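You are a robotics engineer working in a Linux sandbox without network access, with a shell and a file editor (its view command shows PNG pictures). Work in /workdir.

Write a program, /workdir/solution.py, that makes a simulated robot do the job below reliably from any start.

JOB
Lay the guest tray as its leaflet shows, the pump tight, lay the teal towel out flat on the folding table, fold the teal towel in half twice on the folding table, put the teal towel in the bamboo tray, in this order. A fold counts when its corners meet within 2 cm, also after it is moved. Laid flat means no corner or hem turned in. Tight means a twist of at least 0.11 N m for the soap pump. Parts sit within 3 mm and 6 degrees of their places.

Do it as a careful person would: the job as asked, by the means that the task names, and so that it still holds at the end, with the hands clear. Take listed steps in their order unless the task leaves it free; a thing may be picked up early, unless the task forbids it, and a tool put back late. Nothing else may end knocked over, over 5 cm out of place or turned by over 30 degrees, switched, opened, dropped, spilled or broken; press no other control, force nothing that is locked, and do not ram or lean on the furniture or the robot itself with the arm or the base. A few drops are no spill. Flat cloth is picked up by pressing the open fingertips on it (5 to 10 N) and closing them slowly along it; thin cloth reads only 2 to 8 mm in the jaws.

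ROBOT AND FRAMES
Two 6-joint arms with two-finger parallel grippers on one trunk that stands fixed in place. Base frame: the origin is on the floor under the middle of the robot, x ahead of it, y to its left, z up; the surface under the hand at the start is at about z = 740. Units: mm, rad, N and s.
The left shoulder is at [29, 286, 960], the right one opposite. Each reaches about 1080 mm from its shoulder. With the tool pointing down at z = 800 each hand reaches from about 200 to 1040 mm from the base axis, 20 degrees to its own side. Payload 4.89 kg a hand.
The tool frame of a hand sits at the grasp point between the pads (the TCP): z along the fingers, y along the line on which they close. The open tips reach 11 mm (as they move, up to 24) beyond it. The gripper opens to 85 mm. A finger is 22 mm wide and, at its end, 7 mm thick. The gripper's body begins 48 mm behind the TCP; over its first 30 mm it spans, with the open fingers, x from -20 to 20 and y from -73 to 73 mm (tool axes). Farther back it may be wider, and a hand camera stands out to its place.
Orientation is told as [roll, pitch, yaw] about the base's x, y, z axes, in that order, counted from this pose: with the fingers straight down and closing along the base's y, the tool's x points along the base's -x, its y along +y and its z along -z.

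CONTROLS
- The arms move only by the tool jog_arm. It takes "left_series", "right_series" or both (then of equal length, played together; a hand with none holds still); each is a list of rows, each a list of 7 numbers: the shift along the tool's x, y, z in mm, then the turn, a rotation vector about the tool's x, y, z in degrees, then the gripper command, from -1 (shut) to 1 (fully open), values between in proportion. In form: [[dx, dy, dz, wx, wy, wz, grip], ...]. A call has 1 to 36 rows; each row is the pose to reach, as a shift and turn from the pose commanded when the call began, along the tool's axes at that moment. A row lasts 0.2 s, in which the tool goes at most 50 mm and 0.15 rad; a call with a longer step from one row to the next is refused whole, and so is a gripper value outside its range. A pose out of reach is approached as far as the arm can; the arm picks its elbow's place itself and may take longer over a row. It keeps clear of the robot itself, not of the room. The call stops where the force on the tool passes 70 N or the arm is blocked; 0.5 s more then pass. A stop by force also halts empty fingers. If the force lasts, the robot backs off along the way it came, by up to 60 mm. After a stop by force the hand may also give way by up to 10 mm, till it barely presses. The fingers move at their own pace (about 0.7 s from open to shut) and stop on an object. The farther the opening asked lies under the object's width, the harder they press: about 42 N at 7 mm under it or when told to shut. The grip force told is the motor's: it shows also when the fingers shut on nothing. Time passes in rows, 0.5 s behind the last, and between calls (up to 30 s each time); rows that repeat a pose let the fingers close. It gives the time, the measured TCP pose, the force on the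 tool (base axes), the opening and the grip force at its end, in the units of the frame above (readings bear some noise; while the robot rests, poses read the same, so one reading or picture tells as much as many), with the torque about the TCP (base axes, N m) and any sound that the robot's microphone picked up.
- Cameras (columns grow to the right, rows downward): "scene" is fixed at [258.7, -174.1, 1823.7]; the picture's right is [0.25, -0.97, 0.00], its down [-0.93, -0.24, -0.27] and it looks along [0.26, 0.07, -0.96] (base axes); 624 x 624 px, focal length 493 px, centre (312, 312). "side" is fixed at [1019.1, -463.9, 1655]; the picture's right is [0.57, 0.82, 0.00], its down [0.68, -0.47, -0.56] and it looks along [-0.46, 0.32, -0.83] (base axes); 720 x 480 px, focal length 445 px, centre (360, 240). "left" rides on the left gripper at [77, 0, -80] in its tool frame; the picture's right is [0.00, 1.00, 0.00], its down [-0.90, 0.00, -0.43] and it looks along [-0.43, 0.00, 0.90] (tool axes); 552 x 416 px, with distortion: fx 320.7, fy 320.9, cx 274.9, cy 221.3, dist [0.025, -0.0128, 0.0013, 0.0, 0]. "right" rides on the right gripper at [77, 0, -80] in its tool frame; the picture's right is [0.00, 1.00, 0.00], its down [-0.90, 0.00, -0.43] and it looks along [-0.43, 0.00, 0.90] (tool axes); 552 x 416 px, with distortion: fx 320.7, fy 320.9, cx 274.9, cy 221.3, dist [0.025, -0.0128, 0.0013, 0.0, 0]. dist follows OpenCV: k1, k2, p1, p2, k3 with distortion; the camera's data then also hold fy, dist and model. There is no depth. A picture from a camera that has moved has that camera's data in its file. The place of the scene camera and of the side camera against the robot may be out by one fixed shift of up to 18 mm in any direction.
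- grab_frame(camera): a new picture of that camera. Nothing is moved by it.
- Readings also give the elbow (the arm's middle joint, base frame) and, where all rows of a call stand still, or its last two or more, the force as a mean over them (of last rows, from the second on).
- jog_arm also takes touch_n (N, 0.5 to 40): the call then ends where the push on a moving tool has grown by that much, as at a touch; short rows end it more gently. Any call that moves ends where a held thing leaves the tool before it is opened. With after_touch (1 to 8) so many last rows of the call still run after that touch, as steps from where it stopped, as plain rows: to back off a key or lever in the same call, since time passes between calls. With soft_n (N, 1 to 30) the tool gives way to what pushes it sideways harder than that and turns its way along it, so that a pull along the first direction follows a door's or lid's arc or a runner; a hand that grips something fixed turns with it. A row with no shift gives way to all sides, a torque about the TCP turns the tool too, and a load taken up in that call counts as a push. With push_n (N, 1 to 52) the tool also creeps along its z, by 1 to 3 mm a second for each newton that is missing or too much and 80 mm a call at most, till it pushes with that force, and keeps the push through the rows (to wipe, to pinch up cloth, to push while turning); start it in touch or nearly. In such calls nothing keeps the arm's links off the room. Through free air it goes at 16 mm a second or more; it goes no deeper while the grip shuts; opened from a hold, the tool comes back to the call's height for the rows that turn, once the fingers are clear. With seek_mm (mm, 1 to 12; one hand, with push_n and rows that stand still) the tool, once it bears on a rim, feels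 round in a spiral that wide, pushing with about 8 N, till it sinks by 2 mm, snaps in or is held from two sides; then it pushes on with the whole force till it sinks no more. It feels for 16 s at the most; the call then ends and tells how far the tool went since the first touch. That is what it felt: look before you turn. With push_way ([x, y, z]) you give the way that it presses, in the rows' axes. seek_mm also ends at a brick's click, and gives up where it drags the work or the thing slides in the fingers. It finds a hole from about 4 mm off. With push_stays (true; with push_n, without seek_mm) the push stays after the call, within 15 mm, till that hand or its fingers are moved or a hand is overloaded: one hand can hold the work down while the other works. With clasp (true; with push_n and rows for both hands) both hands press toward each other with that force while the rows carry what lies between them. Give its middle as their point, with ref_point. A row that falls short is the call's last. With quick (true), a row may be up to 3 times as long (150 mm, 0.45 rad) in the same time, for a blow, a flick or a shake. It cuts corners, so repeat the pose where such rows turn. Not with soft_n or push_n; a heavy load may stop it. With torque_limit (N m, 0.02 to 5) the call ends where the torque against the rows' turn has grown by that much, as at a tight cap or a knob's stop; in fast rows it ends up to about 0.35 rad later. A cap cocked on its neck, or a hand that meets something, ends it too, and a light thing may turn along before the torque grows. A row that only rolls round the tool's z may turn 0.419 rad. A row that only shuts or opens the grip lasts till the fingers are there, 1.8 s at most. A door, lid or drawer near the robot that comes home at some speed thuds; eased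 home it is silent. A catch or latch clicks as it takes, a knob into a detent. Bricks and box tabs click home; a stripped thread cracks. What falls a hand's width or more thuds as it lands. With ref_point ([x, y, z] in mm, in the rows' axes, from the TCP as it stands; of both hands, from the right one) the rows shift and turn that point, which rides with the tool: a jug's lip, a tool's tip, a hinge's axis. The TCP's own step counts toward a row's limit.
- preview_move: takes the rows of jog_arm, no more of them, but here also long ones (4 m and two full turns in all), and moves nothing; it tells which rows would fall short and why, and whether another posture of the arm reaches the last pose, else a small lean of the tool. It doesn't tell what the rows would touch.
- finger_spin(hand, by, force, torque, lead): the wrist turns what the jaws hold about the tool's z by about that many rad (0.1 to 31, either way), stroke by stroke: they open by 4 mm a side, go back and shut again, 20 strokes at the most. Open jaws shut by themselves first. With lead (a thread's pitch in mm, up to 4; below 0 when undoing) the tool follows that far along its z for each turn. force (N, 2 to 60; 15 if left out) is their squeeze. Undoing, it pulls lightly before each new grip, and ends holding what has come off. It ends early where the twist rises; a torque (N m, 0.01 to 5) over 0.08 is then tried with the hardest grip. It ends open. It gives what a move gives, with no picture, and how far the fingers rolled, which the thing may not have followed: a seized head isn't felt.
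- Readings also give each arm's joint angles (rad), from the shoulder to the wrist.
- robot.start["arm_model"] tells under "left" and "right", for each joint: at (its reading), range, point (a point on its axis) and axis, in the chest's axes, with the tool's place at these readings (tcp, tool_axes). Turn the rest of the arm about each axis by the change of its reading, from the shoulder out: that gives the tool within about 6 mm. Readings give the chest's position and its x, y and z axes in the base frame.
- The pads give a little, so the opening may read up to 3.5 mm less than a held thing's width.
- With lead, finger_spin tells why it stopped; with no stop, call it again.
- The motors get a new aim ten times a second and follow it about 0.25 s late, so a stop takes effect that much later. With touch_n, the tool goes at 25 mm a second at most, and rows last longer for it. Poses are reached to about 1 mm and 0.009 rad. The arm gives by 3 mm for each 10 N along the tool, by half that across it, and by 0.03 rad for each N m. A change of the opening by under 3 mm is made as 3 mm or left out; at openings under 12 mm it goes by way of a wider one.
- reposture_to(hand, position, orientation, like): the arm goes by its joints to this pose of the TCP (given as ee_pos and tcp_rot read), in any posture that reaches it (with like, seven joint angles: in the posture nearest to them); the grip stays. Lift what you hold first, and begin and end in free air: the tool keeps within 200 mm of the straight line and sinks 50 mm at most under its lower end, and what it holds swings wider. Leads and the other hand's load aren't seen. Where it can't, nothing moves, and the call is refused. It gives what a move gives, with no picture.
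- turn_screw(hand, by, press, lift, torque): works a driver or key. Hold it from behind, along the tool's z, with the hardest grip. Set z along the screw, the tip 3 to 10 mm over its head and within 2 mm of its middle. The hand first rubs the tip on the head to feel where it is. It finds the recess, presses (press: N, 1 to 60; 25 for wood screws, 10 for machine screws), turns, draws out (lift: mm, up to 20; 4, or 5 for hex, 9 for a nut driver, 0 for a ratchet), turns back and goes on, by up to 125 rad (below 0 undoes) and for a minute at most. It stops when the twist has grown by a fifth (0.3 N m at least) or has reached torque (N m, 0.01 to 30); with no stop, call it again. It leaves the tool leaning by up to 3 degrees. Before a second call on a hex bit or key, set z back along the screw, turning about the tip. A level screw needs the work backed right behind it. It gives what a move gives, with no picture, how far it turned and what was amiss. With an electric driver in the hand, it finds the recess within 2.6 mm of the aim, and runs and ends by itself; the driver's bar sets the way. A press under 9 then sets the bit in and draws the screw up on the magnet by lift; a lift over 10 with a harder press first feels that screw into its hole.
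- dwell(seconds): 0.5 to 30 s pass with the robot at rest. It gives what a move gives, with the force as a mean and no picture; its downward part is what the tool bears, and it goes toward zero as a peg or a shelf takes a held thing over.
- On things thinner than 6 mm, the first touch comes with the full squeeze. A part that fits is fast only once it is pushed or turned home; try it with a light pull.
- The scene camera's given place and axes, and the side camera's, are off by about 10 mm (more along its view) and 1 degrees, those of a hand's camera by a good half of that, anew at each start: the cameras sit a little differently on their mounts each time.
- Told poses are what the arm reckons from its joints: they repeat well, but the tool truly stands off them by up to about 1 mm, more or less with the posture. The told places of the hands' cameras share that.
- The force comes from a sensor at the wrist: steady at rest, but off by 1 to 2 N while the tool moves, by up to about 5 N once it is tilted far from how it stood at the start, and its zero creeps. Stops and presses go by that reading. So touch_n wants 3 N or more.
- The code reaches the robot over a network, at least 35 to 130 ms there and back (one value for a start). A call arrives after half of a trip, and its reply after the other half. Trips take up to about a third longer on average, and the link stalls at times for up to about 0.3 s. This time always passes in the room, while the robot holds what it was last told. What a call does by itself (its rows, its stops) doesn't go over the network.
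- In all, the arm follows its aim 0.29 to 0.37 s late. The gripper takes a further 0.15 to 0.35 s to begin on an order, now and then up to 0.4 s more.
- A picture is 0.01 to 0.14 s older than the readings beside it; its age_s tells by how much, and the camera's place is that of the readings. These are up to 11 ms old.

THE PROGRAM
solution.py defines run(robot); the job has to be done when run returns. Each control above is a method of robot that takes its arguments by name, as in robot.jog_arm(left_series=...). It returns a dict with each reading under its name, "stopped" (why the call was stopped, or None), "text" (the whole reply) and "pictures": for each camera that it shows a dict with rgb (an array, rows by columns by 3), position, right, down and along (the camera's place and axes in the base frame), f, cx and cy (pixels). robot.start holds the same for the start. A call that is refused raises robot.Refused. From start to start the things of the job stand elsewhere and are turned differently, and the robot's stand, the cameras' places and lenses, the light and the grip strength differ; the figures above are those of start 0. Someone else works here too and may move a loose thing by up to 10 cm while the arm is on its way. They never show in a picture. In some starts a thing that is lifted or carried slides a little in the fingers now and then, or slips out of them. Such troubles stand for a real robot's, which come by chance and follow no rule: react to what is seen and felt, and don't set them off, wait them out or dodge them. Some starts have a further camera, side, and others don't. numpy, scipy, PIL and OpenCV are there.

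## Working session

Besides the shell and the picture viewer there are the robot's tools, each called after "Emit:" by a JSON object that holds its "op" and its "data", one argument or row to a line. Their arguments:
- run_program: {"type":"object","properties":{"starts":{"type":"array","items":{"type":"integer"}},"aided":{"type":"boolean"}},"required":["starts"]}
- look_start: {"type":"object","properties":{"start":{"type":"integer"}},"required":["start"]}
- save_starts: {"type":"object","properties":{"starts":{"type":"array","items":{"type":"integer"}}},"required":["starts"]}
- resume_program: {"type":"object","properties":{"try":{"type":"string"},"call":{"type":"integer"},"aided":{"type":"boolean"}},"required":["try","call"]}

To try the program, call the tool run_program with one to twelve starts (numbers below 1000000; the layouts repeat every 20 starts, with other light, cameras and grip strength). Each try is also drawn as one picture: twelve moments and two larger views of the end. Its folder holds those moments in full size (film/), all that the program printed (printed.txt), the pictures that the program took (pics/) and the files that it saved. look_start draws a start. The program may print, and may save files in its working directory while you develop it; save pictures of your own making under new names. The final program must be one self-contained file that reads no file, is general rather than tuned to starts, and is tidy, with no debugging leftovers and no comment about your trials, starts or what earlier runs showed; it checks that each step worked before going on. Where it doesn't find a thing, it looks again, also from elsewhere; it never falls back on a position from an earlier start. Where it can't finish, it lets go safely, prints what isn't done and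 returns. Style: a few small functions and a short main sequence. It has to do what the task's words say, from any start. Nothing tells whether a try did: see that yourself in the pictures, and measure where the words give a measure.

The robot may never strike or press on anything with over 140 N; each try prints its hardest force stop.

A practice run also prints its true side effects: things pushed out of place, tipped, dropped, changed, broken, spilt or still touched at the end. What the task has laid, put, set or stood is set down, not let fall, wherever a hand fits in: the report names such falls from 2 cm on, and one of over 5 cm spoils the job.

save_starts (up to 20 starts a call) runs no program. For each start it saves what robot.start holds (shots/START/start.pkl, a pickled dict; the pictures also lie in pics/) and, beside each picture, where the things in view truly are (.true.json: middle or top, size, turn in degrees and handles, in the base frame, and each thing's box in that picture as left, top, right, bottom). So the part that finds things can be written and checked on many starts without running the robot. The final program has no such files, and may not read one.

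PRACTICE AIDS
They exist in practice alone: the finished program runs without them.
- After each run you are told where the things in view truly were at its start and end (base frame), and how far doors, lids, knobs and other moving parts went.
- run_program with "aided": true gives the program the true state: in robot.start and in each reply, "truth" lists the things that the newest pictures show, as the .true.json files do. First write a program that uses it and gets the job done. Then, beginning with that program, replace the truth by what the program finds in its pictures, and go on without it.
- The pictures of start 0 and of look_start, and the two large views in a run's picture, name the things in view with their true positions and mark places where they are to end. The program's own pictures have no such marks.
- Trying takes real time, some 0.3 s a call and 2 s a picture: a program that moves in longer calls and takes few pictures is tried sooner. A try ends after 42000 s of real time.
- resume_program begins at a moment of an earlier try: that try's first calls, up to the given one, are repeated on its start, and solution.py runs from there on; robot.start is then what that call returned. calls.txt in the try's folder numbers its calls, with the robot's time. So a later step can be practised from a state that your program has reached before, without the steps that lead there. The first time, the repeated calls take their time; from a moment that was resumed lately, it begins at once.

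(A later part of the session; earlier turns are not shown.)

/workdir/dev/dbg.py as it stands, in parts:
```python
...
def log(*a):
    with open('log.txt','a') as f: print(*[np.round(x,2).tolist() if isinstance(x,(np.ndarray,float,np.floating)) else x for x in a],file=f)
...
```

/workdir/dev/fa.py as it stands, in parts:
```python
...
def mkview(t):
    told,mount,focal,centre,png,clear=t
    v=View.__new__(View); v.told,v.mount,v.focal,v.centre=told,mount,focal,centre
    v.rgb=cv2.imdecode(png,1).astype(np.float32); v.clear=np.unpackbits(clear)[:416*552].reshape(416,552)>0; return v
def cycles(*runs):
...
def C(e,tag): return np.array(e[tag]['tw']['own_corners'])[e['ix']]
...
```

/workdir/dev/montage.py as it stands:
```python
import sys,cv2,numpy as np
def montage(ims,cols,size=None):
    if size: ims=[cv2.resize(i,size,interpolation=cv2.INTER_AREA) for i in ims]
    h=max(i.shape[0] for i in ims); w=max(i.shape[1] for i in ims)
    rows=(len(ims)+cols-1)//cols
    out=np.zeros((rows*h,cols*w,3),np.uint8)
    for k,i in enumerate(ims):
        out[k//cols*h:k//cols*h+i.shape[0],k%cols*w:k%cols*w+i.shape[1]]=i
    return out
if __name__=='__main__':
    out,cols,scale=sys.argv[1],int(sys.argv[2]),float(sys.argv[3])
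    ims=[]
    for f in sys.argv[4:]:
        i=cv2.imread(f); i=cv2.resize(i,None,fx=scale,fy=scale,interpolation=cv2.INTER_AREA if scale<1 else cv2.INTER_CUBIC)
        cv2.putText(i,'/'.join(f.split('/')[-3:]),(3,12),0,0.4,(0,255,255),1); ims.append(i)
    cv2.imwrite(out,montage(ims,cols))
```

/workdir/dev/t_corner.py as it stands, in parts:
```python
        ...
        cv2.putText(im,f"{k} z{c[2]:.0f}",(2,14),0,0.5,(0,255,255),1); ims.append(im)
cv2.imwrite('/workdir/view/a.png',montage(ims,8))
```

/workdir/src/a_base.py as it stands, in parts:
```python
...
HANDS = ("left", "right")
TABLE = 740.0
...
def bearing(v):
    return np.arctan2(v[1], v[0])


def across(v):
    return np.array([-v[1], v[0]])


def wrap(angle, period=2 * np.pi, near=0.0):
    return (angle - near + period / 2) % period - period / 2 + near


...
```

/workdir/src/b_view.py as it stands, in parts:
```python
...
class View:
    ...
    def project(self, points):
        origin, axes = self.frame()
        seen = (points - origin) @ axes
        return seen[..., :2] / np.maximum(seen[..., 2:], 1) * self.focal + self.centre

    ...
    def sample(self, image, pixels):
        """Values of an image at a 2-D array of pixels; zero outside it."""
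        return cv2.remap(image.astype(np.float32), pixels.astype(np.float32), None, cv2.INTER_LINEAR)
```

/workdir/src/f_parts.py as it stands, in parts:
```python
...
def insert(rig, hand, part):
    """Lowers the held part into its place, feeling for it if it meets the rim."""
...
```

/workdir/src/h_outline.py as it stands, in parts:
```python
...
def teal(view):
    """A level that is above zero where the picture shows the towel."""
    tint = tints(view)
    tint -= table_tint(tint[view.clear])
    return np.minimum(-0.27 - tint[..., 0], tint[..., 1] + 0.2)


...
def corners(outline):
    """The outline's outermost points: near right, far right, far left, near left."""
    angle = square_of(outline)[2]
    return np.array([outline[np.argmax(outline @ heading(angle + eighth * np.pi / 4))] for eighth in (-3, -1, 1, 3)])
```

```bash
cd /workdir/dev && cat > fb.py <<'E'
from fa import *
R=lambda x:str(np.round(x).astype(int).tolist()).replace(' ','')
for e in cycles('033'):
    if 'fold1' not in e: continue
    w=e['1A']['way']; F=np.c_[w,-across(w)]
    f=C(e,'flat')[:,:2]; c=C(e,'fold1')[:,:2]; a=C(e,'1A')[:,:2]; cc=C(e,'1C')
    seen=corners(e['flat']['outline'])
    P={h:e['1C']['pos'][h][:2] for h in HANDS}
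    print(e['name'].ljust(5),'vis',R(((seen-f)@F)[[0,3]]),'skew',R((f[1]+f[2]-f[0]-f[3])@F[:,1]/2),'botmove',R(((c-f)@F)[[0,3]]),'meas',R([e['1B']['moved'][h] for h in HANDS[::-1]]),'held',R([(cc[1,:2]-P['right'])@F,(cc[2,:2]-P['left'])@F]),'fin',R([(c[1]-P['right'])@F,(c[2]-P['left'])@F]),'off',R([(c[1]-c[0])@F,(c[2]-c[3])@F]))
E
python3 fb.py
```

```text
0.2   vis [[-5,1],[-4,0]] skew 5 botmove [[-7,2],[-17,4]] meas [2,-8] held [[-9,-24],[-7,18]] fin [[28,-24],[27,21]] off [[-12,4],[-10,9]]
0.3   vis [[-8,-2],[-3,-1]] skew -11 botmove [[-26,-4],[-15,4]] meas [-13,-11] held [[-3,-15],[-1,7]] fin [[32,-22],[24,21]] off [[5,10],[-7,9]]
2.1   vis [[-3,3],[-3,-3]] skew -5 botmove [[-35,2],[-8,0]] meas [-27,-5] held [[-2,-20],[-8,19]] fin [[35,-8],[23,25]] off [[9,22],[-9,15]]
2.2   vis [[-3,1],[-1,0]] skew -2 botmove [[-20,-3],[-8,-3]] meas [-14,-4] held [[-7,-22],[-10,24]] fin [[41,-22],[25,22]] off [[2,11],[-14,18]]
3.0   vis [[-2,4],[-1,-4]] skew -2 botmove [[-25,-4],[-6,-6]] meas [-22,-4] held [[-7,-20],[-7,21]] fin [[48,-21],[33,16]] off [[8,16],[-8,11]]
3.1   vis [[-6,-1],[-3,-1]] skew 2 botmove [[-24,-6],[-18,2]] meas [-16,-12] held [[-7,-23],[-7,19]] fin [[32,-26],[26,20]] off [[2,8],[-3,9]]
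3.2   vis [[-2,3],[-3,-1]] skew 0 botmove [[-34,-4],[-9,-7]] meas [-27,-8] held [[-8,-22],[-7,21]] fin [[51,-6],[24,29]] off [[14,30],[-21,28]]
6.0   vis [[-2,2],[-3,-1]] skew -3 botmove [[-32,4],[-10,3]] meas [-22,-6] held [[-4,-19],[-4,17]] fin [[31,-14],[24,23]] off [[7,13],[-10,11]]
6.1   vis [[-1,2],[-1,-2]] skew 6 botmove [[-19,0],[-20,5]] meas [-14,-15] held [[-7,-21],[-8,22]] fin [[32,-24],[30,24]] off [[-7,7],[-8,10]]
9.0   vis [[-2,3],[-4,-2]] skew 8 botmove [[-22,2],[-19,4]] meas [-16,-12] held [[-2,-13],[-8,20]] fin [[33,-21],[27,21]] off [[5,8],[-2,7]]
9.1   vis [[-4,1],[-5,-1]] skew -3 botmove [[-25,-4],[-13,2]] meas [-18,-8] held [[-8,-20],[-11,25]] fin [[38,-20],[23,26]] off [[-1,13],[-18,16]]
9.2   vis [[0,3],[0,-3]] skew 4 botmove [[-19,-3],[-21,3]] meas [-16,-18] held [[-6,-16],[-3,17]] fin [[26,-22],[24,24]] off [[-3,13],[-4,10]]
10.0  vis [[-5,1],[-3,-3]] skew -5 botmove [[-34,0],[-4,-1]] meas [-24,-9] held [[-3,-18],[-3,17]] fin [[31,-17],[43,14]] off [[4,13],[2,5]]
10.1  vis [[-4,1],[-3,-4]] skew -2 botmove [[-23,-5],[-18,-6]] meas [-15,-14] held [[-7,-22],[-1,6]] fin [[35,-23],[19,12]] off [[-3,12],[-21,7]]
10.2  vis [[-3,2],[-2,-4]] skew -3 botmove [[-29,-1],[-3,-2]] meas [-22,-5] held [[-8,-15],[-8,13]] fin [[31,-15],[40,15]] off [[5,17],[4,7]]
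11.0  vis [[0,3],[-1,-1]] skew 5 botmove [[-26,5],[-15,3]] meas [-23,-16] held [[-10,-20],[-8,20]] fin [[45,36],[14,30]] off [[16,62],[-21,19]]
11.1  vis [[-2,4],[-1,-2]] skew 2 botmove [[-22,-6],[-13,-7]] meas [-16,-10] held [[-6,-22],[-8,17]] fin [[37,-28],[32,8]] off [[0,10],[-8,8]]
11.2  vis [[-1,3],[-1,0]] skew -5 botmove [[-33,-1],[-7,-3]] meas [-26,-6] held [[-6,-23],[-7,22]] fin [[52,-2],[18,27]] off [[27,31],[-13,23]]
12.0  vis [[0,3],[-1,-4]] skew -5 botmove [[-23,3],[-13,2]] meas [-19,-11] held [[-8,-17],[-11,23]] fin [[53,-1],[24,32]] off [[14,28],[-16,19]]
12.1  vis [[-2,1],[-1,-4]] skew 0 botmove [[-18,-1],[-18,-2]] meas [-13,-14] held [[-2,-11],[-6,20]] fin [[39,-3],[13,27]] off [[10,29],[-17,18]]
12.2  vis [[-2,2],[0,-5]] skew -4 botmove [[-23,-8],[-9,-4]] meas [-17,-7] held [[-7,-21],[-9,21]] fin [[38,-22],[26,23]] off [[1,17],[-13,15]]
14.0  vis [[-1,5],[-1,-2]] skew 5 botmove [[-25,8],[-28,5]] meas [-22,-24] held [[-5,-20],[-4,19]] fin [[42,-12],[33,24]] off [[3,15],[-8,11]]
15.1  vis [[-3,3],[-1,-3]] skew -6 botmove [[-24,-4],[-14,-5]] meas [-17,-13] held [[-3,-18],[-9,14]] fin [[32,-23],[23,12]] off [[5,13],[-9,7]]
15.2  vis [[-4,1],[-3,-1]] skew -6 botmove [[-20,-3],[-10,-2]] meas [-12,-4] held [[-16,-20],[-8,17]] fin [[34,-27],[26,19]] off [[-5,7],[-13,12]]
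```

```bash
cd /workdir/dev && cat > fc.py <<'E'
from fa import *
from montage import montage
run,names,tags,scale=sys.argv[1],sys.argv[2].split(','),sys.argv[3].split(','),float(sys.argv[4]); mark=len(sys.argv)>5
ims=[]
E={e['name']:e for e in cycles(run)}
for n in names:
    e=E[n]
    for t in tags:
        tag,h=t[:-1],{'l':'left','r':'right'}[t[-1]]
        v=mkview(e[tag]['views'][h]); im=np.uint8(v.rgb)[...,::-1].copy()
        if mark:
            for k,p in enumerate(v.project(C(e,tag))): cv2.circle(im,tuple(int(x) for x in p),3,[(0,0,255),(0,255,255),(255,0,255),(255,0,0)][k],-1)
        im=cv2.resize(im,None,fx=scale,fy=scale,interpolation=cv2.INTER_AREA); cv2.putText(im,n+' '+t,(2,14),0,0.5,(0,255,255),1); ims.append(im)
cv2.imwrite('/workdir/view/a.png',montage(ims,len(tags)))
E
python3 fc.py 033 3.2,12.0,11.0,3.1,10.0 1Br,1Cr,1Cl,1topr,1topl 0.58 m
```

```text
(no output)
```

View /workdir/view/a.png

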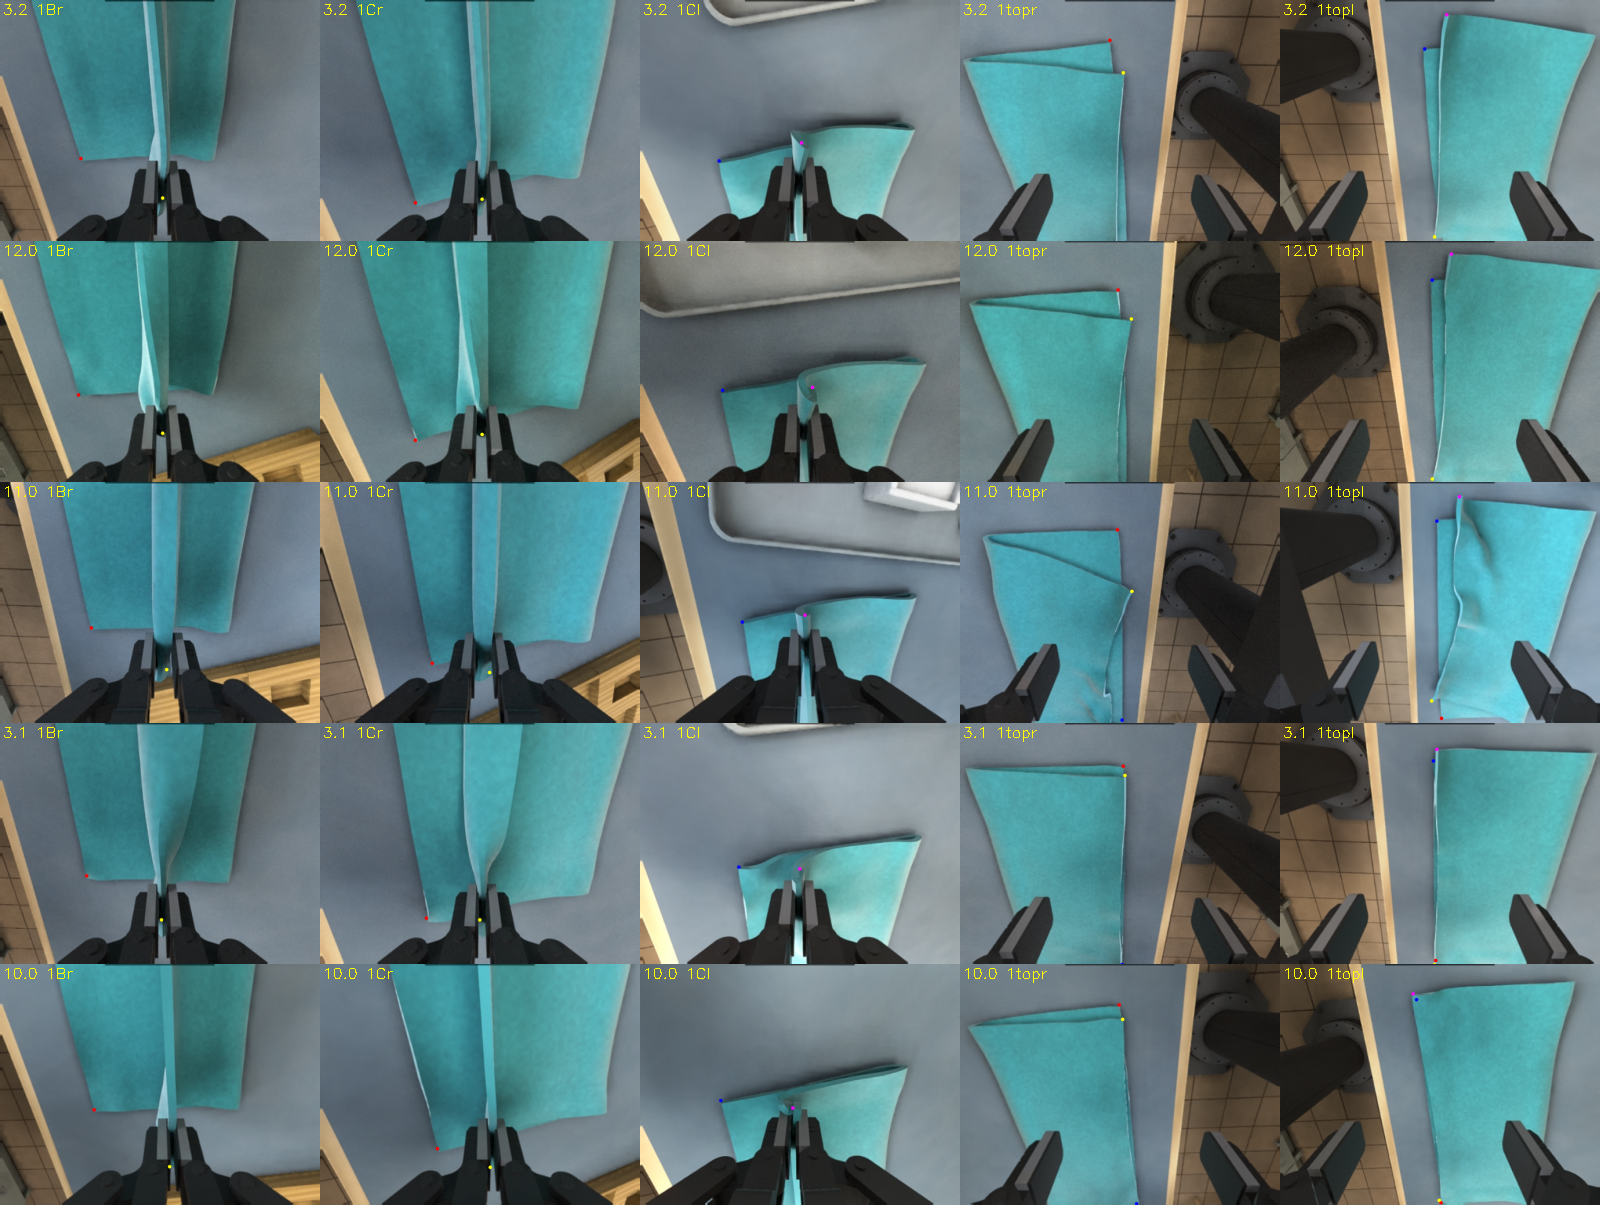

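```bash
cd /workdir/dev && python3 fc.py 033 0.2,2.1,3.1,6.1,10.0,12.2 2Br,2topl,2nearl,2diagl,2leftl 0.58
```

```text
(no output)
```

View /workdir/view/a.png

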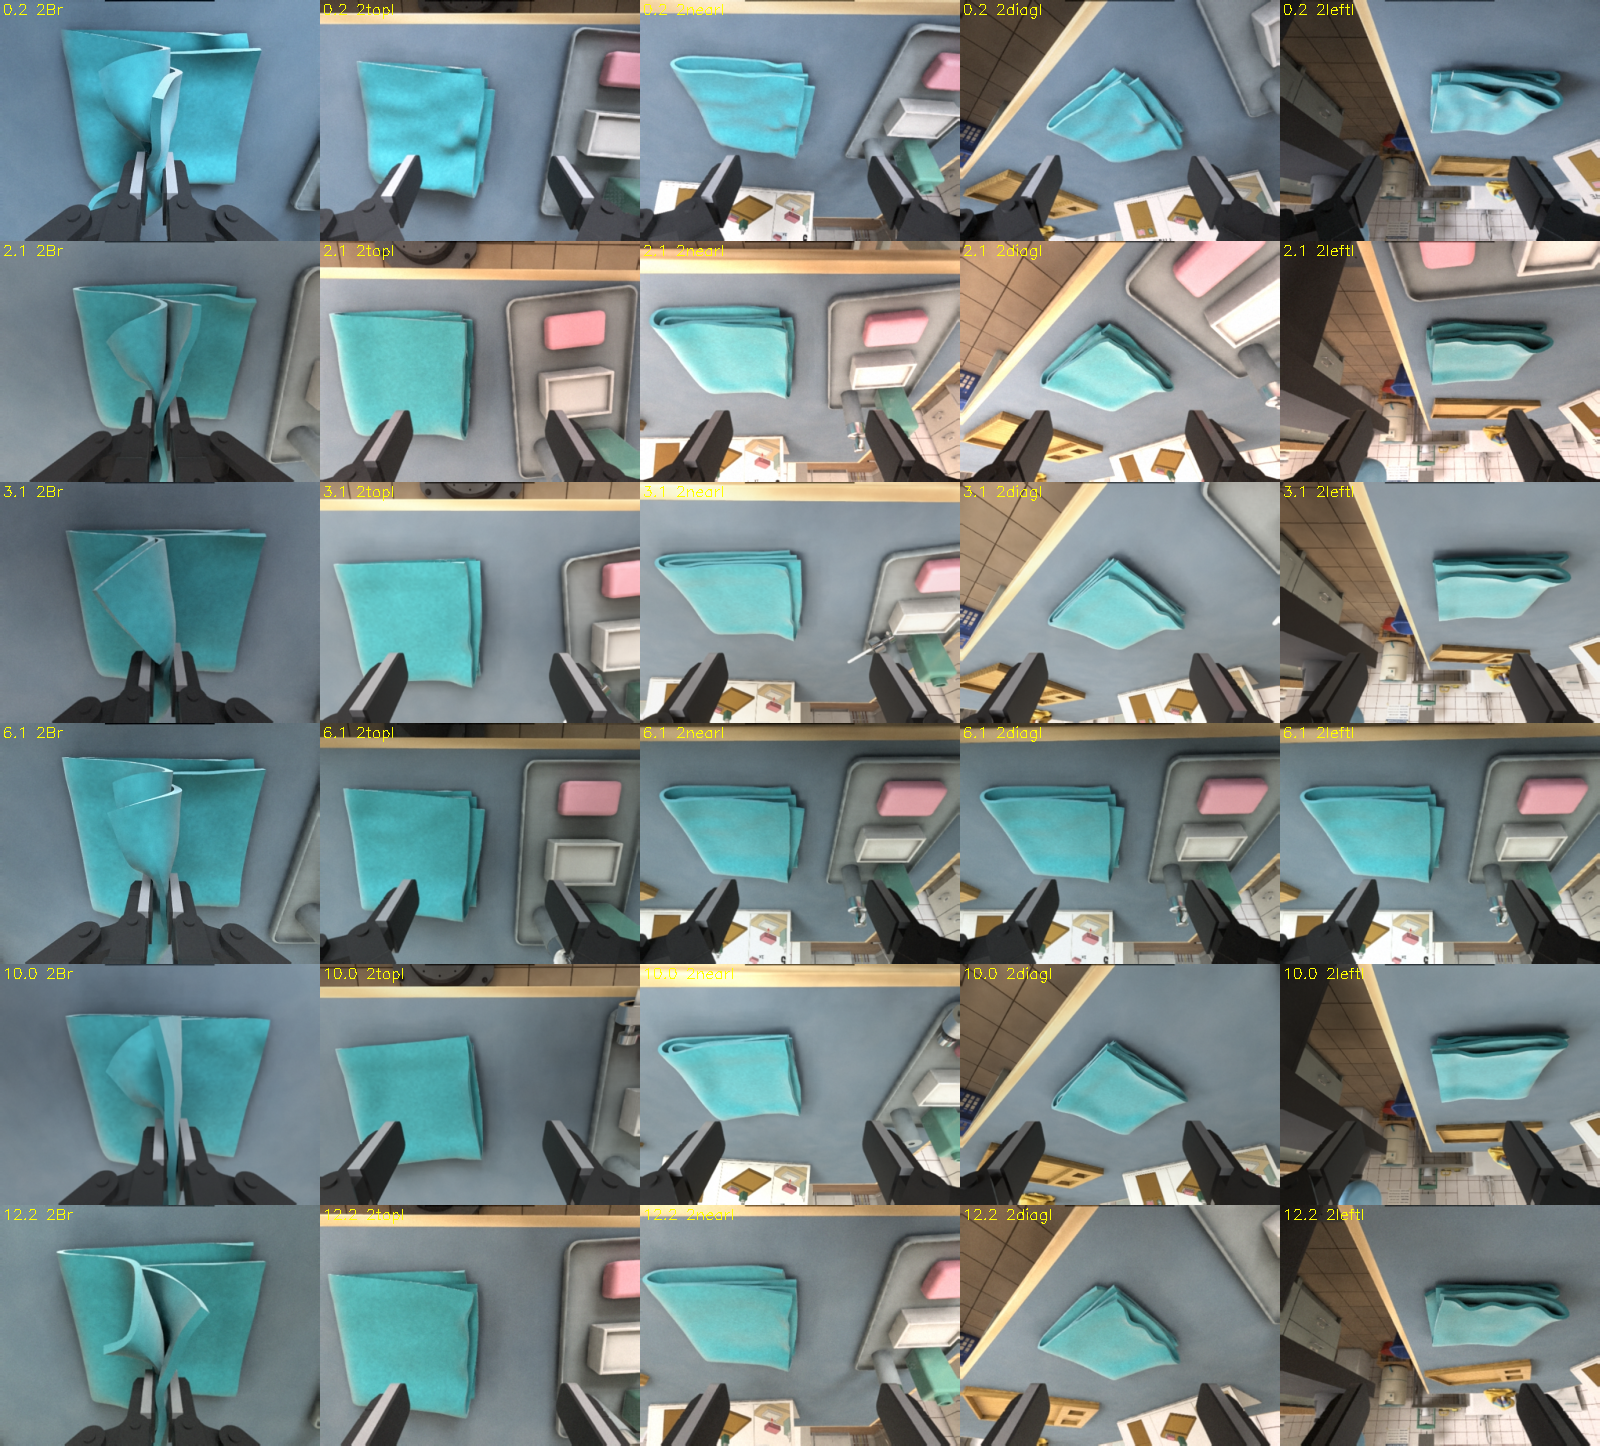

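```bash
cd /workdir/dev && cat > fd.py <<'E'
from fa import *
R=lambda x:str(np.round(x).astype(int).tolist()).replace(' ','')
for e in cycles(*sys.argv[1:]):
    if 'fold2' not in e: continue
    w=e['2A']['way']; F=np.c_[across(w),w]
    f=C(e,'fold1')[:,:2]; c=C(e,'fold2')[:,:2]; P=e['2C']['pos']['right'][:2]; G=e['2A']['grips']['right'][0]; 
    goal=e['2A']['goals']['right']; mk=e['2A']['marks']['right']; ang=np.degrees(wrap(bearing(w)-bearing(f[3]+f[2]-f[0]-f[1])))
    print(e['name'].ljust(5),'ang %.1f'%ang,'pre BR,AR-grip',R((f[[0,1]]-G)@F),'post-hand',R((c[[0,1]]-P)@F),'stat BL,AL-hand',R((c[[3,2]]-P)@F),'move',R((c[3]-f[3])@F),R(e['2B']['moved']['right']),'cen',R((c[:2].mean(0)-c[2:].mean(0))@F),'w',e['2C']['width']['right'],'max %.0f'%max(norm(p-q) for p,q in combinations(c,2)))
E
python3 fd.py 033; python3 plot.py 033 1,7 195
```

```text
0.2   ang -1.5 pre BR,AR-grip [[69,-19],[57,-14]] post-hand [[69,29],[53,43]] stat BL,AL-hand [[77,24],[67,33]] move [2,-22] -16 cen [-11,7] w 8.5 max 30
0.3   ang 0.8 pre BR,AR-grip [[64,-22],[69,-12]] post-hand [[37,-65],[66,37]] stat BL,AL-hand [[67,31],[60,38]] move [1,-23] -15 cen [-12,-48] w 6.0 max 106
2.1   ang -0.2 pre BR,AR-grip [[64,-22],[72,0]] post-hand [[65,30],[72,25]] stat BL,AL-hand [[76,21],[68,36]] move [2,-33] -32 cen [-4,-1] w 7.5 max 17
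2.2   ang -1.1 pre BR,AR-grip [[67,-20],[69,-9]] post-hand [[62,41],[58,57]] stat BL,AL-hand [[82,29],[69,38]] move [1,-25] -32 cen [-16,15] w 7.5 max 37
3.0   ang 0.4 pre BR,AR-grip [[67,-20],[74,-4]] post-hand [[66,33],[70,31]] stat BL,AL-hand [[73,24],[65,35]] move [2,-36] -30 cen [-1,3] w 6.8 max 14
3.1   ang 0.1 pre BR,AR-grip [[69,-19],[71,-11]] post-hand [[69,21],[69,37]] stat BL,AL-hand [[73,24],[72,32]] move [3,-31] -24 cen [-4,1] w 9.2 max 16
3.2   ang -0.4 pre BR,AR-grip [[63,-21],[77,9]] post-hand [[62,27],[76,17]] stat BL,AL-hand [[83,12],[62,37]] move [0,-33] -33 cen [-4,-3] w 6.8 max 32
6.0   ang 0.6 pre BR,AR-grip [[67,-18],[73,-5]] post-hand [[70,27],[75,30]] stat BL,AL-hand [[73,26],[62,35]] move [1,-33] -29 cen [5,-2] w 6.7 max 14
6.1   ang -0.8 pre BR,AR-grip [[70,-19],[63,-12]] post-hand [[70,27],[57,46]] stat BL,AL-hand [[79,28],[72,35]] move [3,-30] -30 cen [-12,5] w 8.1 max 28
9.0   ang -0.4 pre BR,AR-grip [[67,-20],[72,-12]] post-hand [[69,25],[70,37]] stat BL,AL-hand [[72,31],[69,37]] move [0,-33] -28 cen [-1,-3] w 8.0 max 12
9.2   ang 0.1 pre BR,AR-grip [[72,-16],[69,-3]] post-hand [[67,26],[64,42]] stat BL,AL-hand [[75,28],[71,36]] move [2,-30] -26 cen [-8,2] w 6.4 max 19
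10.0  ang 1.1 pre BR,AR-grip [[70,-18],[72,-4]] post-hand [[70,27],[72,30]] stat BL,AL-hand [[63,30],[63,34]] move [-1,-33] -26 cen [8,-4] w 6.7 max 9
10.1  ang 2.4 pre BR,AR-grip [[70,-19],[67,-6]] post-hand [[73,42],[66,48]] stat BL,AL-hand [[73,31],[52,37]] move [7,-34] -23 cen [7,11] w 7.7 max 22
10.2  ang 1.6 pre BR,AR-grip [[69,-16],[72,1]] post-hand [[70,30],[72,28]] stat BL,AL-hand [[61,25],[65,35]] move [1,-34] -26 cen [8,-1] w 6.4 max 11
11.0  ang 0.5 pre BR,AR-grip [[60,-21],[78,41]] post-hand [[59,30],[75,-7]] stat BL,AL-hand [[78,21],[61,42]] move [2,-33] -32 cen [-3,-20] w 7.2 max 51
11.1  ang -0.6 pre BR,AR-grip [[65,-22],[65,-12]] post-hand [[63,28],[65,42]] stat BL,AL-hand [[77,34],[71,34]] move [5,-34] -36 cen [-11,1] w 7.9 max 16
11.2  ang 1.9 pre BR,AR-grip [[61,-18],[86,13]] post-hand [[62,27],[83,14]] stat BL,AL-hand [[75,16],[62,37]] move [5,-34] -34 cen [4,-6] w 7.2 max 30
12.0  ang 0.5 pre BR,AR-grip [[63,-17],[77,10]] post-hand [[63,25],[74,15]] stat BL,AL-hand [[74,17],[59,36]] move [-2,-33] -26 cen [2,-7] w 6.3 max 26
12.1  ang 0.1 pre BR,AR-grip [[64,-18],[75,10]] post-hand [[62,28],[70,25]] stat BL,AL-hand [[79,20],[63,39]] move [2,-34] -32 cen [-5,-3] w 6.7 max 25
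12.2  ang -0.7 pre BR,AR-grip [[68,-16],[69,1]] post-hand [[61,32],[65,36]] stat BL,AL-hand [[83,23],[70,37]] move [4,-31] -29 cen [-14,4] w 6.7 max 24
14.0  ang 0.1 pre BR,AR-grip [[66,-23],[70,-8]] post-hand [[68,31],[68,40]] stat BL,AL-hand [[75,28],[68,36]] move [3,-32] -33 cen [-3,4] w 7.6 max 14
15.1  ang 1.0 pre BR,AR-grip [[67,-17],[72,-5]] post-hand [[68,22],[70,31]] stat BL,AL-hand [[69,28],[63,36]] move [1,-30] -24 cen [3,-6] w 10.9 max 15
15.2  ang 2.1 pre BR,AR-grip [[72,-15],[67,-8]] post-hand [[71,21],[63,38]] stat BL,AL-hand [[70,33],[58,36]] move [5,-26] -20 cen [3,-5] w 7.2 max 21
43
```

View /workdir/view/a.png

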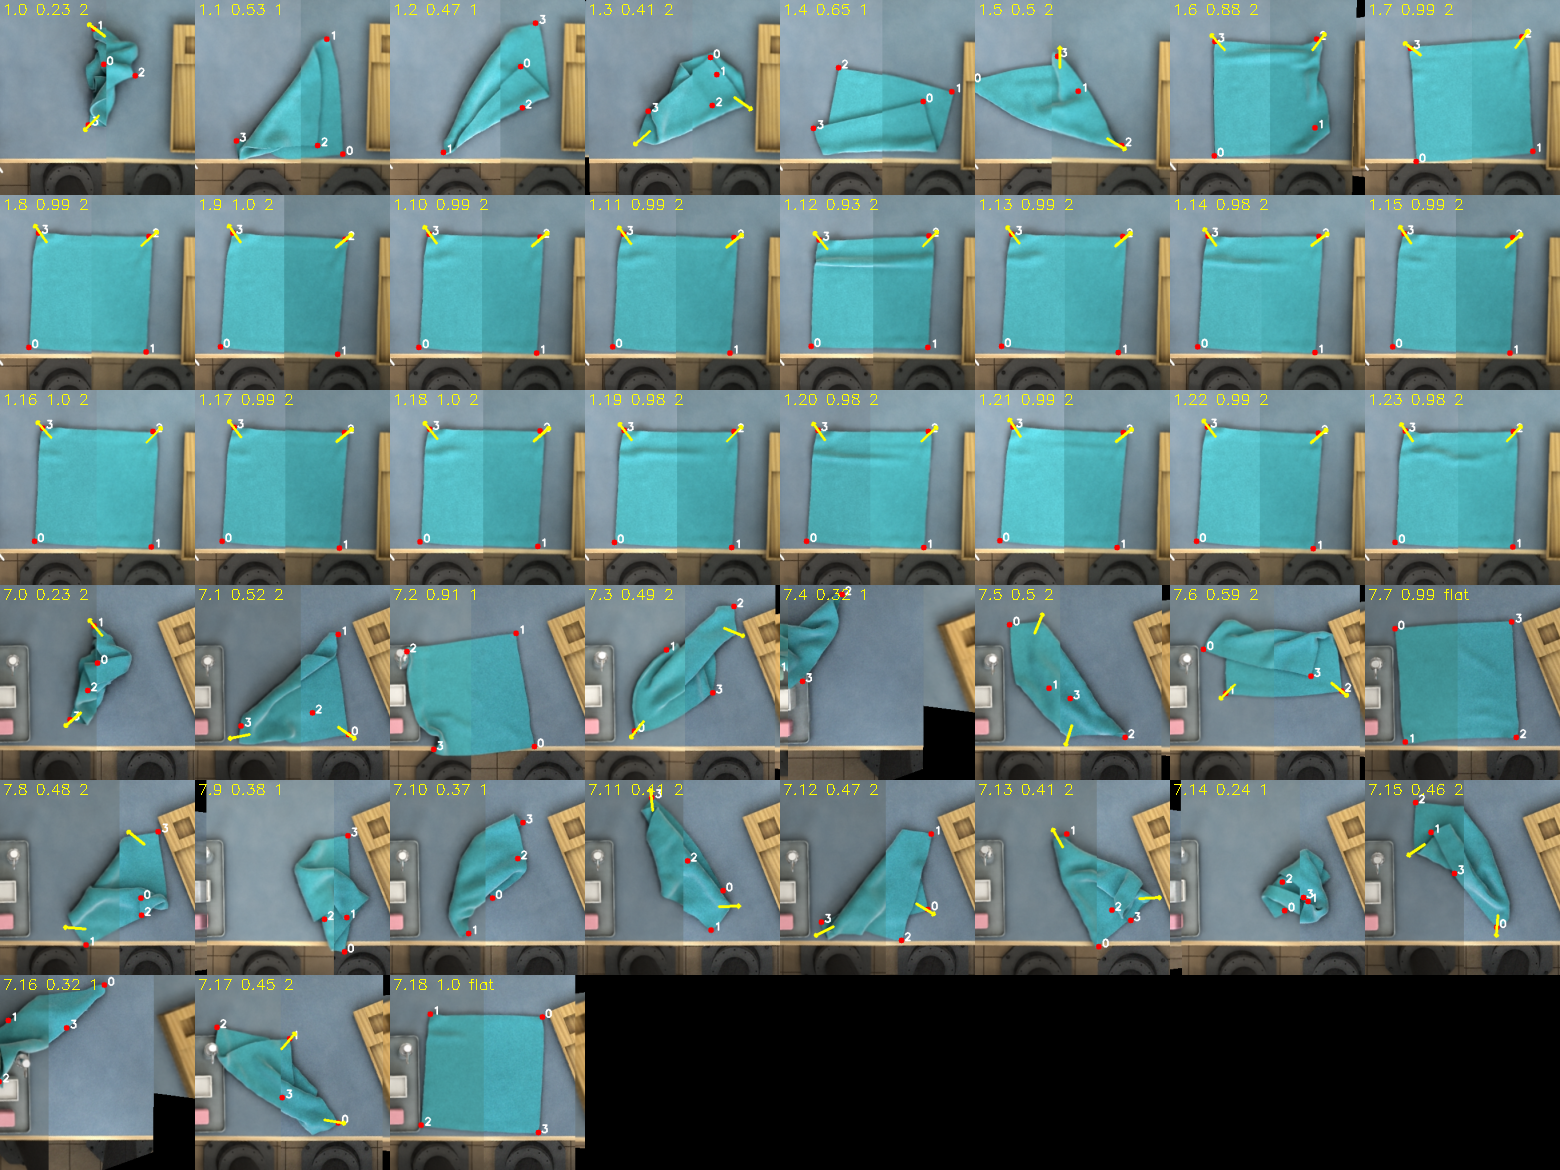

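```bash
cd /workdir && for s in 0 2 7 14 15; do echo "== $s"; grep -B2 "trouble" runs/033_start$s/log.txt | grep -v "^--" | sed 's/np.float64//g' | cut -c1-95; done; grep -h "flat?" runs/033_start1/log.txt | tail -4; grep -h spot runs/033_start*/log.txt | tr '\n' ' '
```

```text
== 0
 136.1 seen 2 open 0.48 top 767.0 sides [383.0, 37.0, 394.0, 24.0] [[403, 67, 750], [520, -139,
 150.0 pinched [((773.0), 8.5), ((769.5), 0.0)]
 151.2 trouble stopped in row 4 (right hand): the held thing left the tool; the commanded pose 
 304.5 flat? 4 [218.5, 296.58, 273.16, 299.36] 0.83 20.77 0.22 42.55
 304.5 seen 2 open 0.81 top 769.0 sides [219.0, 297.0, 273.0, 299.0] [[468, -253, 747], [396, 4
 316.7 trouble stopped in row 3 (right hand): the held thing left the tool; the commanded pose 
== 2
 217.8 seen flat open 1.0 top 751.0 sides [297.0, 291.0, 294.0, 302.0] [[673, -69, 743], [682, 
 234.8 pinched [((765.7), 6.8), ((766.6), 0.0)]
 236.4 trouble the fingers did not get the cloth
== 7
 320.8 seen flat open 0.99 top 750.0 sides [299.0, 303.0, 293.0, 290.0] [[710, 221, 743], [413,
 336.7 pinched [((767.7), 4.1), ((766.4), 0.0)]
 338.1 trouble the fingers did not get the cloth
 362.8 seen 2 open 0.48 top 791.0 sides [179.0, 316.0, 90.0, 237.0] [[515, -70, 777], [393, 74,
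 380.2 pinched [((767.1), 4.1), ((767.4), 4.8)]
 381.3 trouble stopped in row 3 (right hand): the held thing left the tool; the commanded pose 
 539.6 pinched [((772.3), 6.5), ((769.9), 2.4)]
 549.5 stretched 307.7 [6.0, 1.5]
 557.5 trouble stopped in row 23 (right hand): the held thing left the tool; the commanded pose
 582.0 seen 2 open 0.41 top 798.0 sides [280.0, 31.0, 301.0, 190.0] [[388, -26, 743], [683, 59,
 595.3 pinched [((771.8), 6.0), ((775.0), 0.0)]
 596.4 trouble stopped in row 3 (right hand): the held thing left the tool; the commanded pose 
 784.3 seen flat open 1.0 top 751.0 sides [297.0, 289.0, 288.0, 304.0] [[715, -100, 743], [723,
 802.7 pinched [((766.7), 4.4), ((767.0), 0.0)]
 804.1 trouble the fingers did not get the cloth
== 14
 302.5 seen 2 open 0.32 top 785.0 sides [137.0, 216.0, 89.0, 162.0] [[582, 69, 745], [554, 50, 
 314.7 pinched [((769.9), 4.3), ((771.2), 0.0)]
 316.0 trouble stopped in row 4 (right hand): the held thing left the tool; the commanded pose 
 518.4 flat? 3 [188.47, 302.08, 299.13, 301.82] 0.82 67.97 0.27 44.54
 518.4 seen 2 open 0.81 top 765.0 sides [188.0, 302.0, 299.0, 302.0] [[504, -188, 745], [601, -
 530.6 trouble stopped in row 3 (right hand): the held thing left the tool; the commanded pose 
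 630.1 seen flat open 0.99 top 750.0 sides [292.0, 293.0, 291.0, 302.0] [[689, 170, 743], [392,
 649.9 pinched [((765.9), 6.0), ((766.6), 0.0)]
 651.4 trouble the fingers did not get the cloth
 712.4 flat? 4 [293.03, 303.18, 287.17, 291.04] 1.02 14.5 0.05 50.87
 712.4 seen flat open 0.99 top 753.0 sides [293.0, 303.0, 287.0, 291.0] [[697, 195, 743], [402,
 728.0 trouble stopped in row 3 (left hand): the held thing left the tool; the commanded pose i
== 15
 182.4 seen flat open 1.0 top 751.0 sides [298.0, 302.0, 291.0, 290.0] [[393, -83, 743], [699, 
 198.3 pinched [((767.7), 4.0), ((767.1), 0.0)]
 199.8 trouble the fingers did not get the cloth
 823.4 flat? 4 [296.92, 292.75, 282.79, 300.85] 1.0 11.76 -0.06 3.63
 859.9 flat? 4 [294.81, 289.45, 293.92, 301.5] 1.02 10.15 -0.08 3.32
 896.8 flat? 4 [291.48, 291.53, 292.32, 302.93] 1.02 3.8 -0.07 2.28
 932.1 flat? 4 [295.2, 286.04, 284.64, 302.57] 1.0 9.66 -0.04 3.98
  47.6 spot [534.0, -68.0] 180.0   48.6 spot [614.0, 60.0] 160.0   53.6 spot [554.0, 8.0] 200.0   46.6 spot [474.0, -72.0] 168.05   49.5 spot [578.0, 60.0] 172.0   46.8 spot [550.0, 20.0] 200.0   48.0 spot [542.0, 60.0] 188.0   48.7 spot [526.0, 68.0] 172.19   47.3 spot [538.0, -100.0] 184.0   47.6 spot [430.0, 72.0] 172.0   47.2 spot [570.0, 44.0] 168.0   47.7 spot [482.0, 40.0] 176.0 
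```

```bash
cd /workdir/dev && cat > fe.py <<'E'
from fa import *
from montage import montage
ims=[]
for e in cycles('033'):
    if '2top' not in e: continue
    w=e['1A']['way']; l=-across(w)
    for tag,h,k,z,b in (('1top','right',1,753,-l),('1top','left',2,753,l),('2top','left',0,765,l)):
        v=mkview(e[tag]['views'][h]); c=C(e,tag); g=c[3 if (tag=='2top' or h=='left') else 0,:2]
        s=np.arange(-70,30,0.6); cells=g+s[:,None,None]*w+s[None,:,None]*b
        im=v.sample(v.rgb,v.project(np.insert(cells,2,z,axis=2)))
        L=np.log(im.mean(2)+5); L=np.clip((L-np.median(L[10:50,10:50]))*400+140,0,255)
        im=cv2.cvtColor(np.uint8(L),cv2.COLOR_GRAY2BGR)
        p=(c[k,:2]-g); cv2.circle(im,(int((p@b+70)/0.6),int((p@w+70)/0.6)),2,(0,0,255),-1)
        cv2.putText(im,e['name']+' '+tag[0]+h[0],(2,12),0,0.45,(0,255,255),1); ims.append(im)
cv2.imwrite('/workdir/view/a.png',montage(ims,9))
E
python3 fe.py
```

```text
(no output)
```

View /workdir/view/a.png

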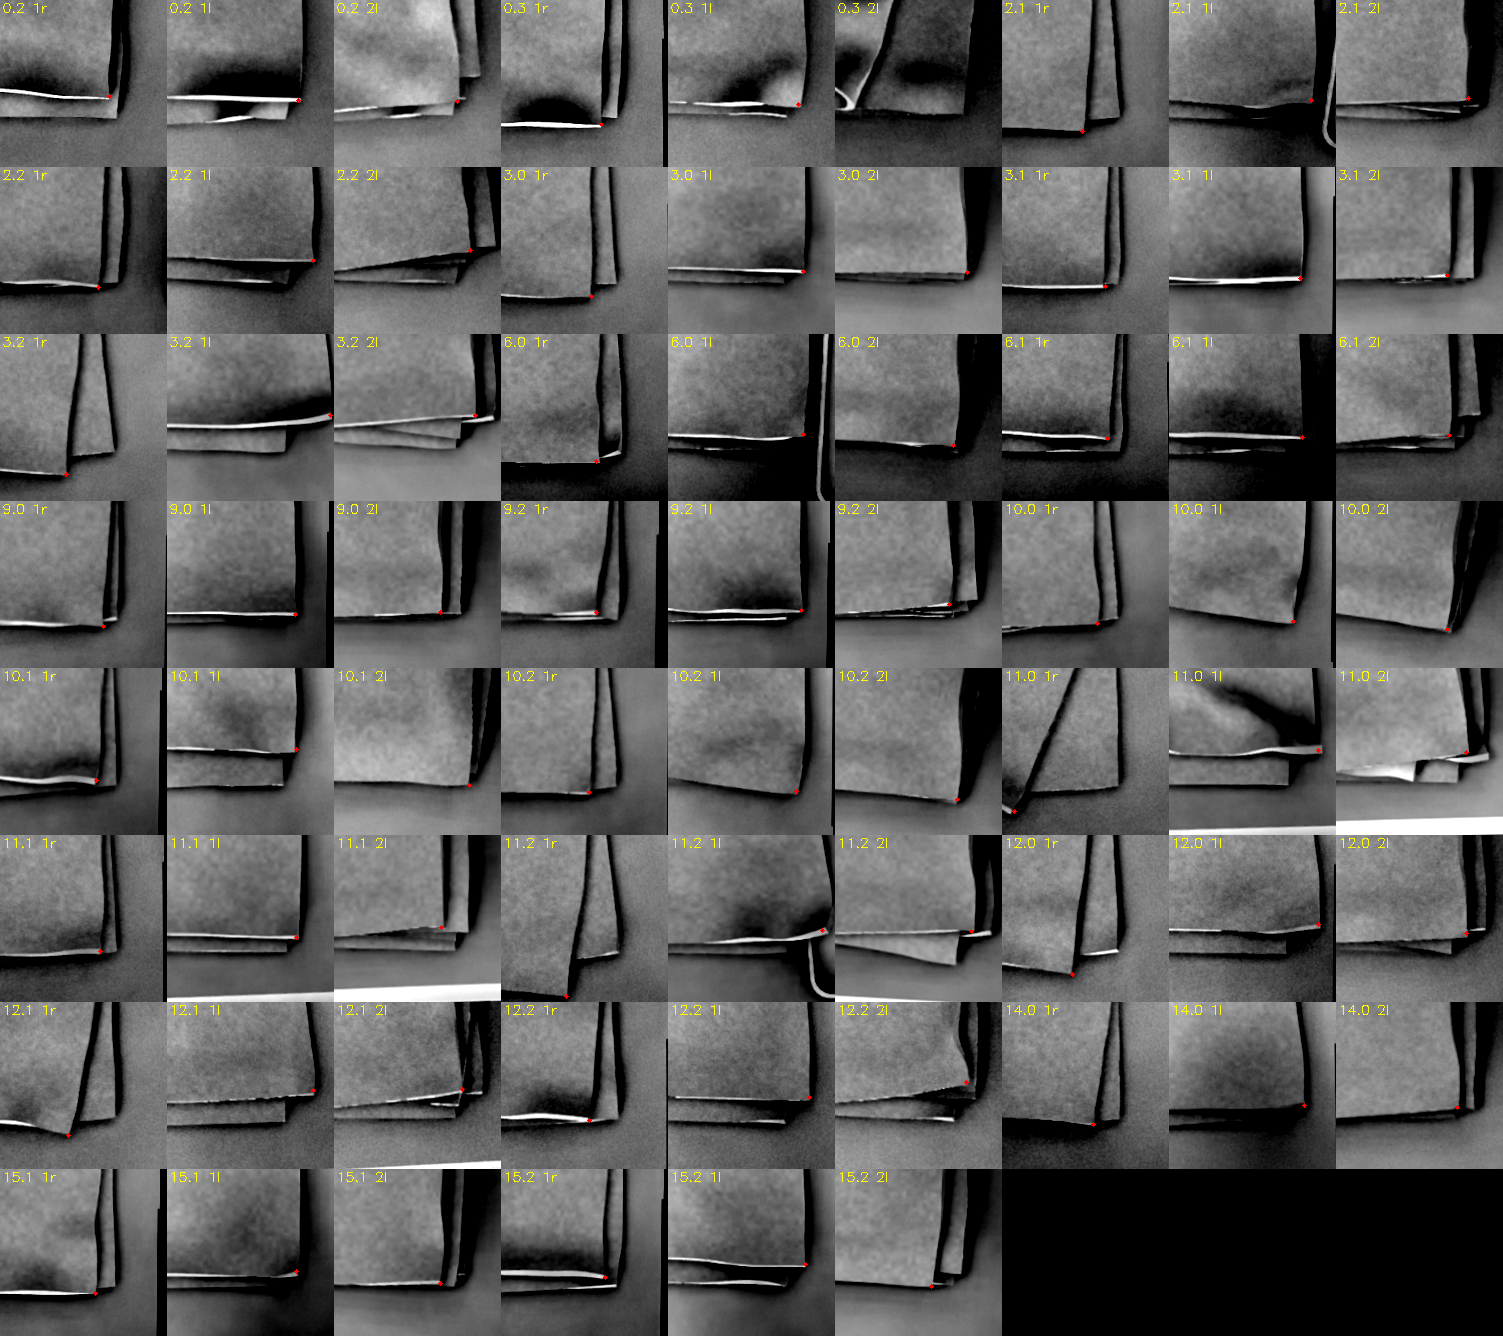

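```bash
cd /workdir/dev && cat > ff.py <<'E'
from fa import *
from montage import montage
def top_corner(view, guess, ways, height, dbg=None):
    span=np.arange(-75,40,0.5)
    cells=guess+span[:,None,None]*ways[0]+span[None,:,None]*ways[1]
    pixels=view.project(np.insert(cells,2,TABLE+height,axis=2))
    grey=np.log(view.sample(view.rgb,pixels).mean(2)+10)
    sharp=ndimage.gaussian_gradient_magnitude(grey-ndimage.gaussian_filter(grey,6),1.4)
    towel=view.sample(teal(view),pixels)>0
    face=ndimage.minimum_filter(towel&(sharp<K*np.median(sharp[towel])),11)
    labels,count=ndimage.label(face)
    face=labels==1+np.argmax(np.bincount(labels.ravel(),minlength=count+2)[1:])
    if dbg is not None: dbg.append(np.uint8(np.dstack([face*120,np.clip(sharp/np.median(sharp[towel])*25,0,255),towel*60])))
    return cells[face][np.argmax(cells[face]@(ways[0]+ways[1]))]+4*(ways[0]+ways[1])
E=cycles('033')
for K in (3.5,4,5,6):
  err={}; ims=[]
  for e in E:
    w=e['1A']['way']; l=-across(w)
    for tag,h,k,z,b in (('1top','right',1,13,-l),('1top','left',2,13,l),('2top','left',0,25,l),('2A','right',2,13,l),('2B','right',2,13,l),('1A','right',0,6,-l),('1A','left',3,6,l),('1B','right',0,6,-l),('1B','left',3,6,l)):
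        if tag not in e: continue
        v=mkview(e[tag]['views'][h]); c=C(e,tag); g=c[3 if (tag[0]=='2' or h=='left') else 0,:2]
        p=top_corner(v,g,(w,b),z,ims if tag in('1top','2top') else None)
        d=(p-c[k,:2])@np.c_[w,b]; err.setdefault(tag+h[0],[]).append(d)
        if tag in('1top','2top'): cv2.putText(ims[-1],e['name']+' %d %d'%tuple(np.round(d)),(2,14),0,0.55,(0,255,255),1)
  print('K',K)
  for t,d in err.items():
    d=np.array(d); m=np.median(d,0); n=norm(d-m,axis=1); print('  ',t,'bias',m.round(1),'dev',np.sort(n)[[len(n)//2,-4,-3,-2,-1]].round(1))
  if K==4: cv2.imwrite('/workdir/view/a.png',montage([cv2.resize(i,(170,170),interpolation=cv2.INTER_AREA) for i in ims],9))
E
python3 ff.py
```

```text
K 3.5
   1topr bias [-2.4 -0.2] dev [1.2 2.8 3.2 3.8 4.1]
   1topl bias [-1.4 -0.4] dev [2.1 3.5 3.7 3.8 3.8]
   2topl bias [-0.7 -1.9] dev [  1.6   2.9   3.    4.2 108.9]
   2Ar bias [-2.3  1.6] dev [ 2.7  4.8  5.3  5.5 16.5]
   2Br bias [-1.5  1.3] dev [2.3 3.7 3.8 5.1 7.3]
   1Ar bias [1.  0.5] dev [2.5 4.5 5.6 6.  7. ]
   1Al bias [-0.2 -3.5] dev [2.6 4.1 4.2 4.8 5.3]
   1Br bias [0.5 1. ] dev [1.4 3.4 3.8 4.5 4.6]
   1Bl bias [ 0.5 -2.5] dev [1.1 3.4 3.5 3.6 4. ]
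K 4
   1topr bias [-1.8  0.4] dev [1.4 2.5 2.5 3.9 4. ]
   1topl bias [-1.  0.] dev [1.9 3.  3.3 3.6 3.6]
   2topl bias [-0.5 -1.2] dev [  1.4   2.4   3.6   4.7 108.6]
   2Ar bias [-2.   1.9] dev [ 2.3  4.4  4.7  5.1 16.9]
   2Br bias [-1.5  1.6] dev [2.2 3.1 3.4 4.8 7.5]
   1Ar bias [0.5 0.8] dev [2.  4.2 4.4 4.4 6.2]
   1Al bias [ 0.3 -2.8] dev [2.2 3.8 4.1 4.9 5.4]
   1Br bias [0.5 1. ] dev [1.1 3.2 3.4 3.4 3.8]
   1Bl bias [ 0.5 -2. ] dev [1.1 3.2 3.4 3.5 3.5]
K 5
   1topr bias [-1.4  0.4] dev [1.2 1.9 2.1 2.4 2.9]
   1topl bias [-0.9  0.6] dev [1.6 2.6 2.9 3.1 3.3]
   2topl bias [-0.3 -0.9] dev [  1.3   2.8   3.2   9.5 108.3]
   2Ar bias [-1.3  2. ] dev [2.4 4.1 4.7 4.7 9.6]
   2Br bias [-1.5  1.8] dev [2.  3.6 3.8 4.4 7.7]
   1Ar bias [1. 1.] dev [1.6 3.6 3.6 3.8 4.5]
   1Al bias [ 0.5 -1.5] dev [1.1 3.6 5.1 5.4 6.5]
   1Br bias [1. 1.] dev [1.1 2.9 2.9 3.2 3.4]
   1Bl bias [ 0.5 -0.8] dev [1.3 2.9 3.  4.  4.1]
K 6
   1topr bias [-0.9  0.4] dev [ 1.2  2.   2.   2.8 12.1]
   1topl bias [-0.6  0.8] dev [1.5 2.7 2.8 3.4 3.6]
   2topl bias [-0.   0.3] dev [  1.4   2.4   2.7   8.5 107.1]
   2Ar bias [-1.2  2. ] dev [2.5 4.1 4.2 4.3 9.7]
   2Br bias [-1.4  1.8] dev [2.  3.5 3.8 3.9 7.8]
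   1Ar bias [0.7 1.2] dev [1.5 3.6 3.7 4.  4.8]
   1Al bias [ 0.5 -1. ] dev [1.1 3.5 5.4 5.6 6.5]
   1Br bias [1. 1.] dev [1.  2.9 3.2 3.2 3.4]
   1Bl bias [ 0.5 -0.5] dev [1.  2.5 3.  3.6 4.2]
```

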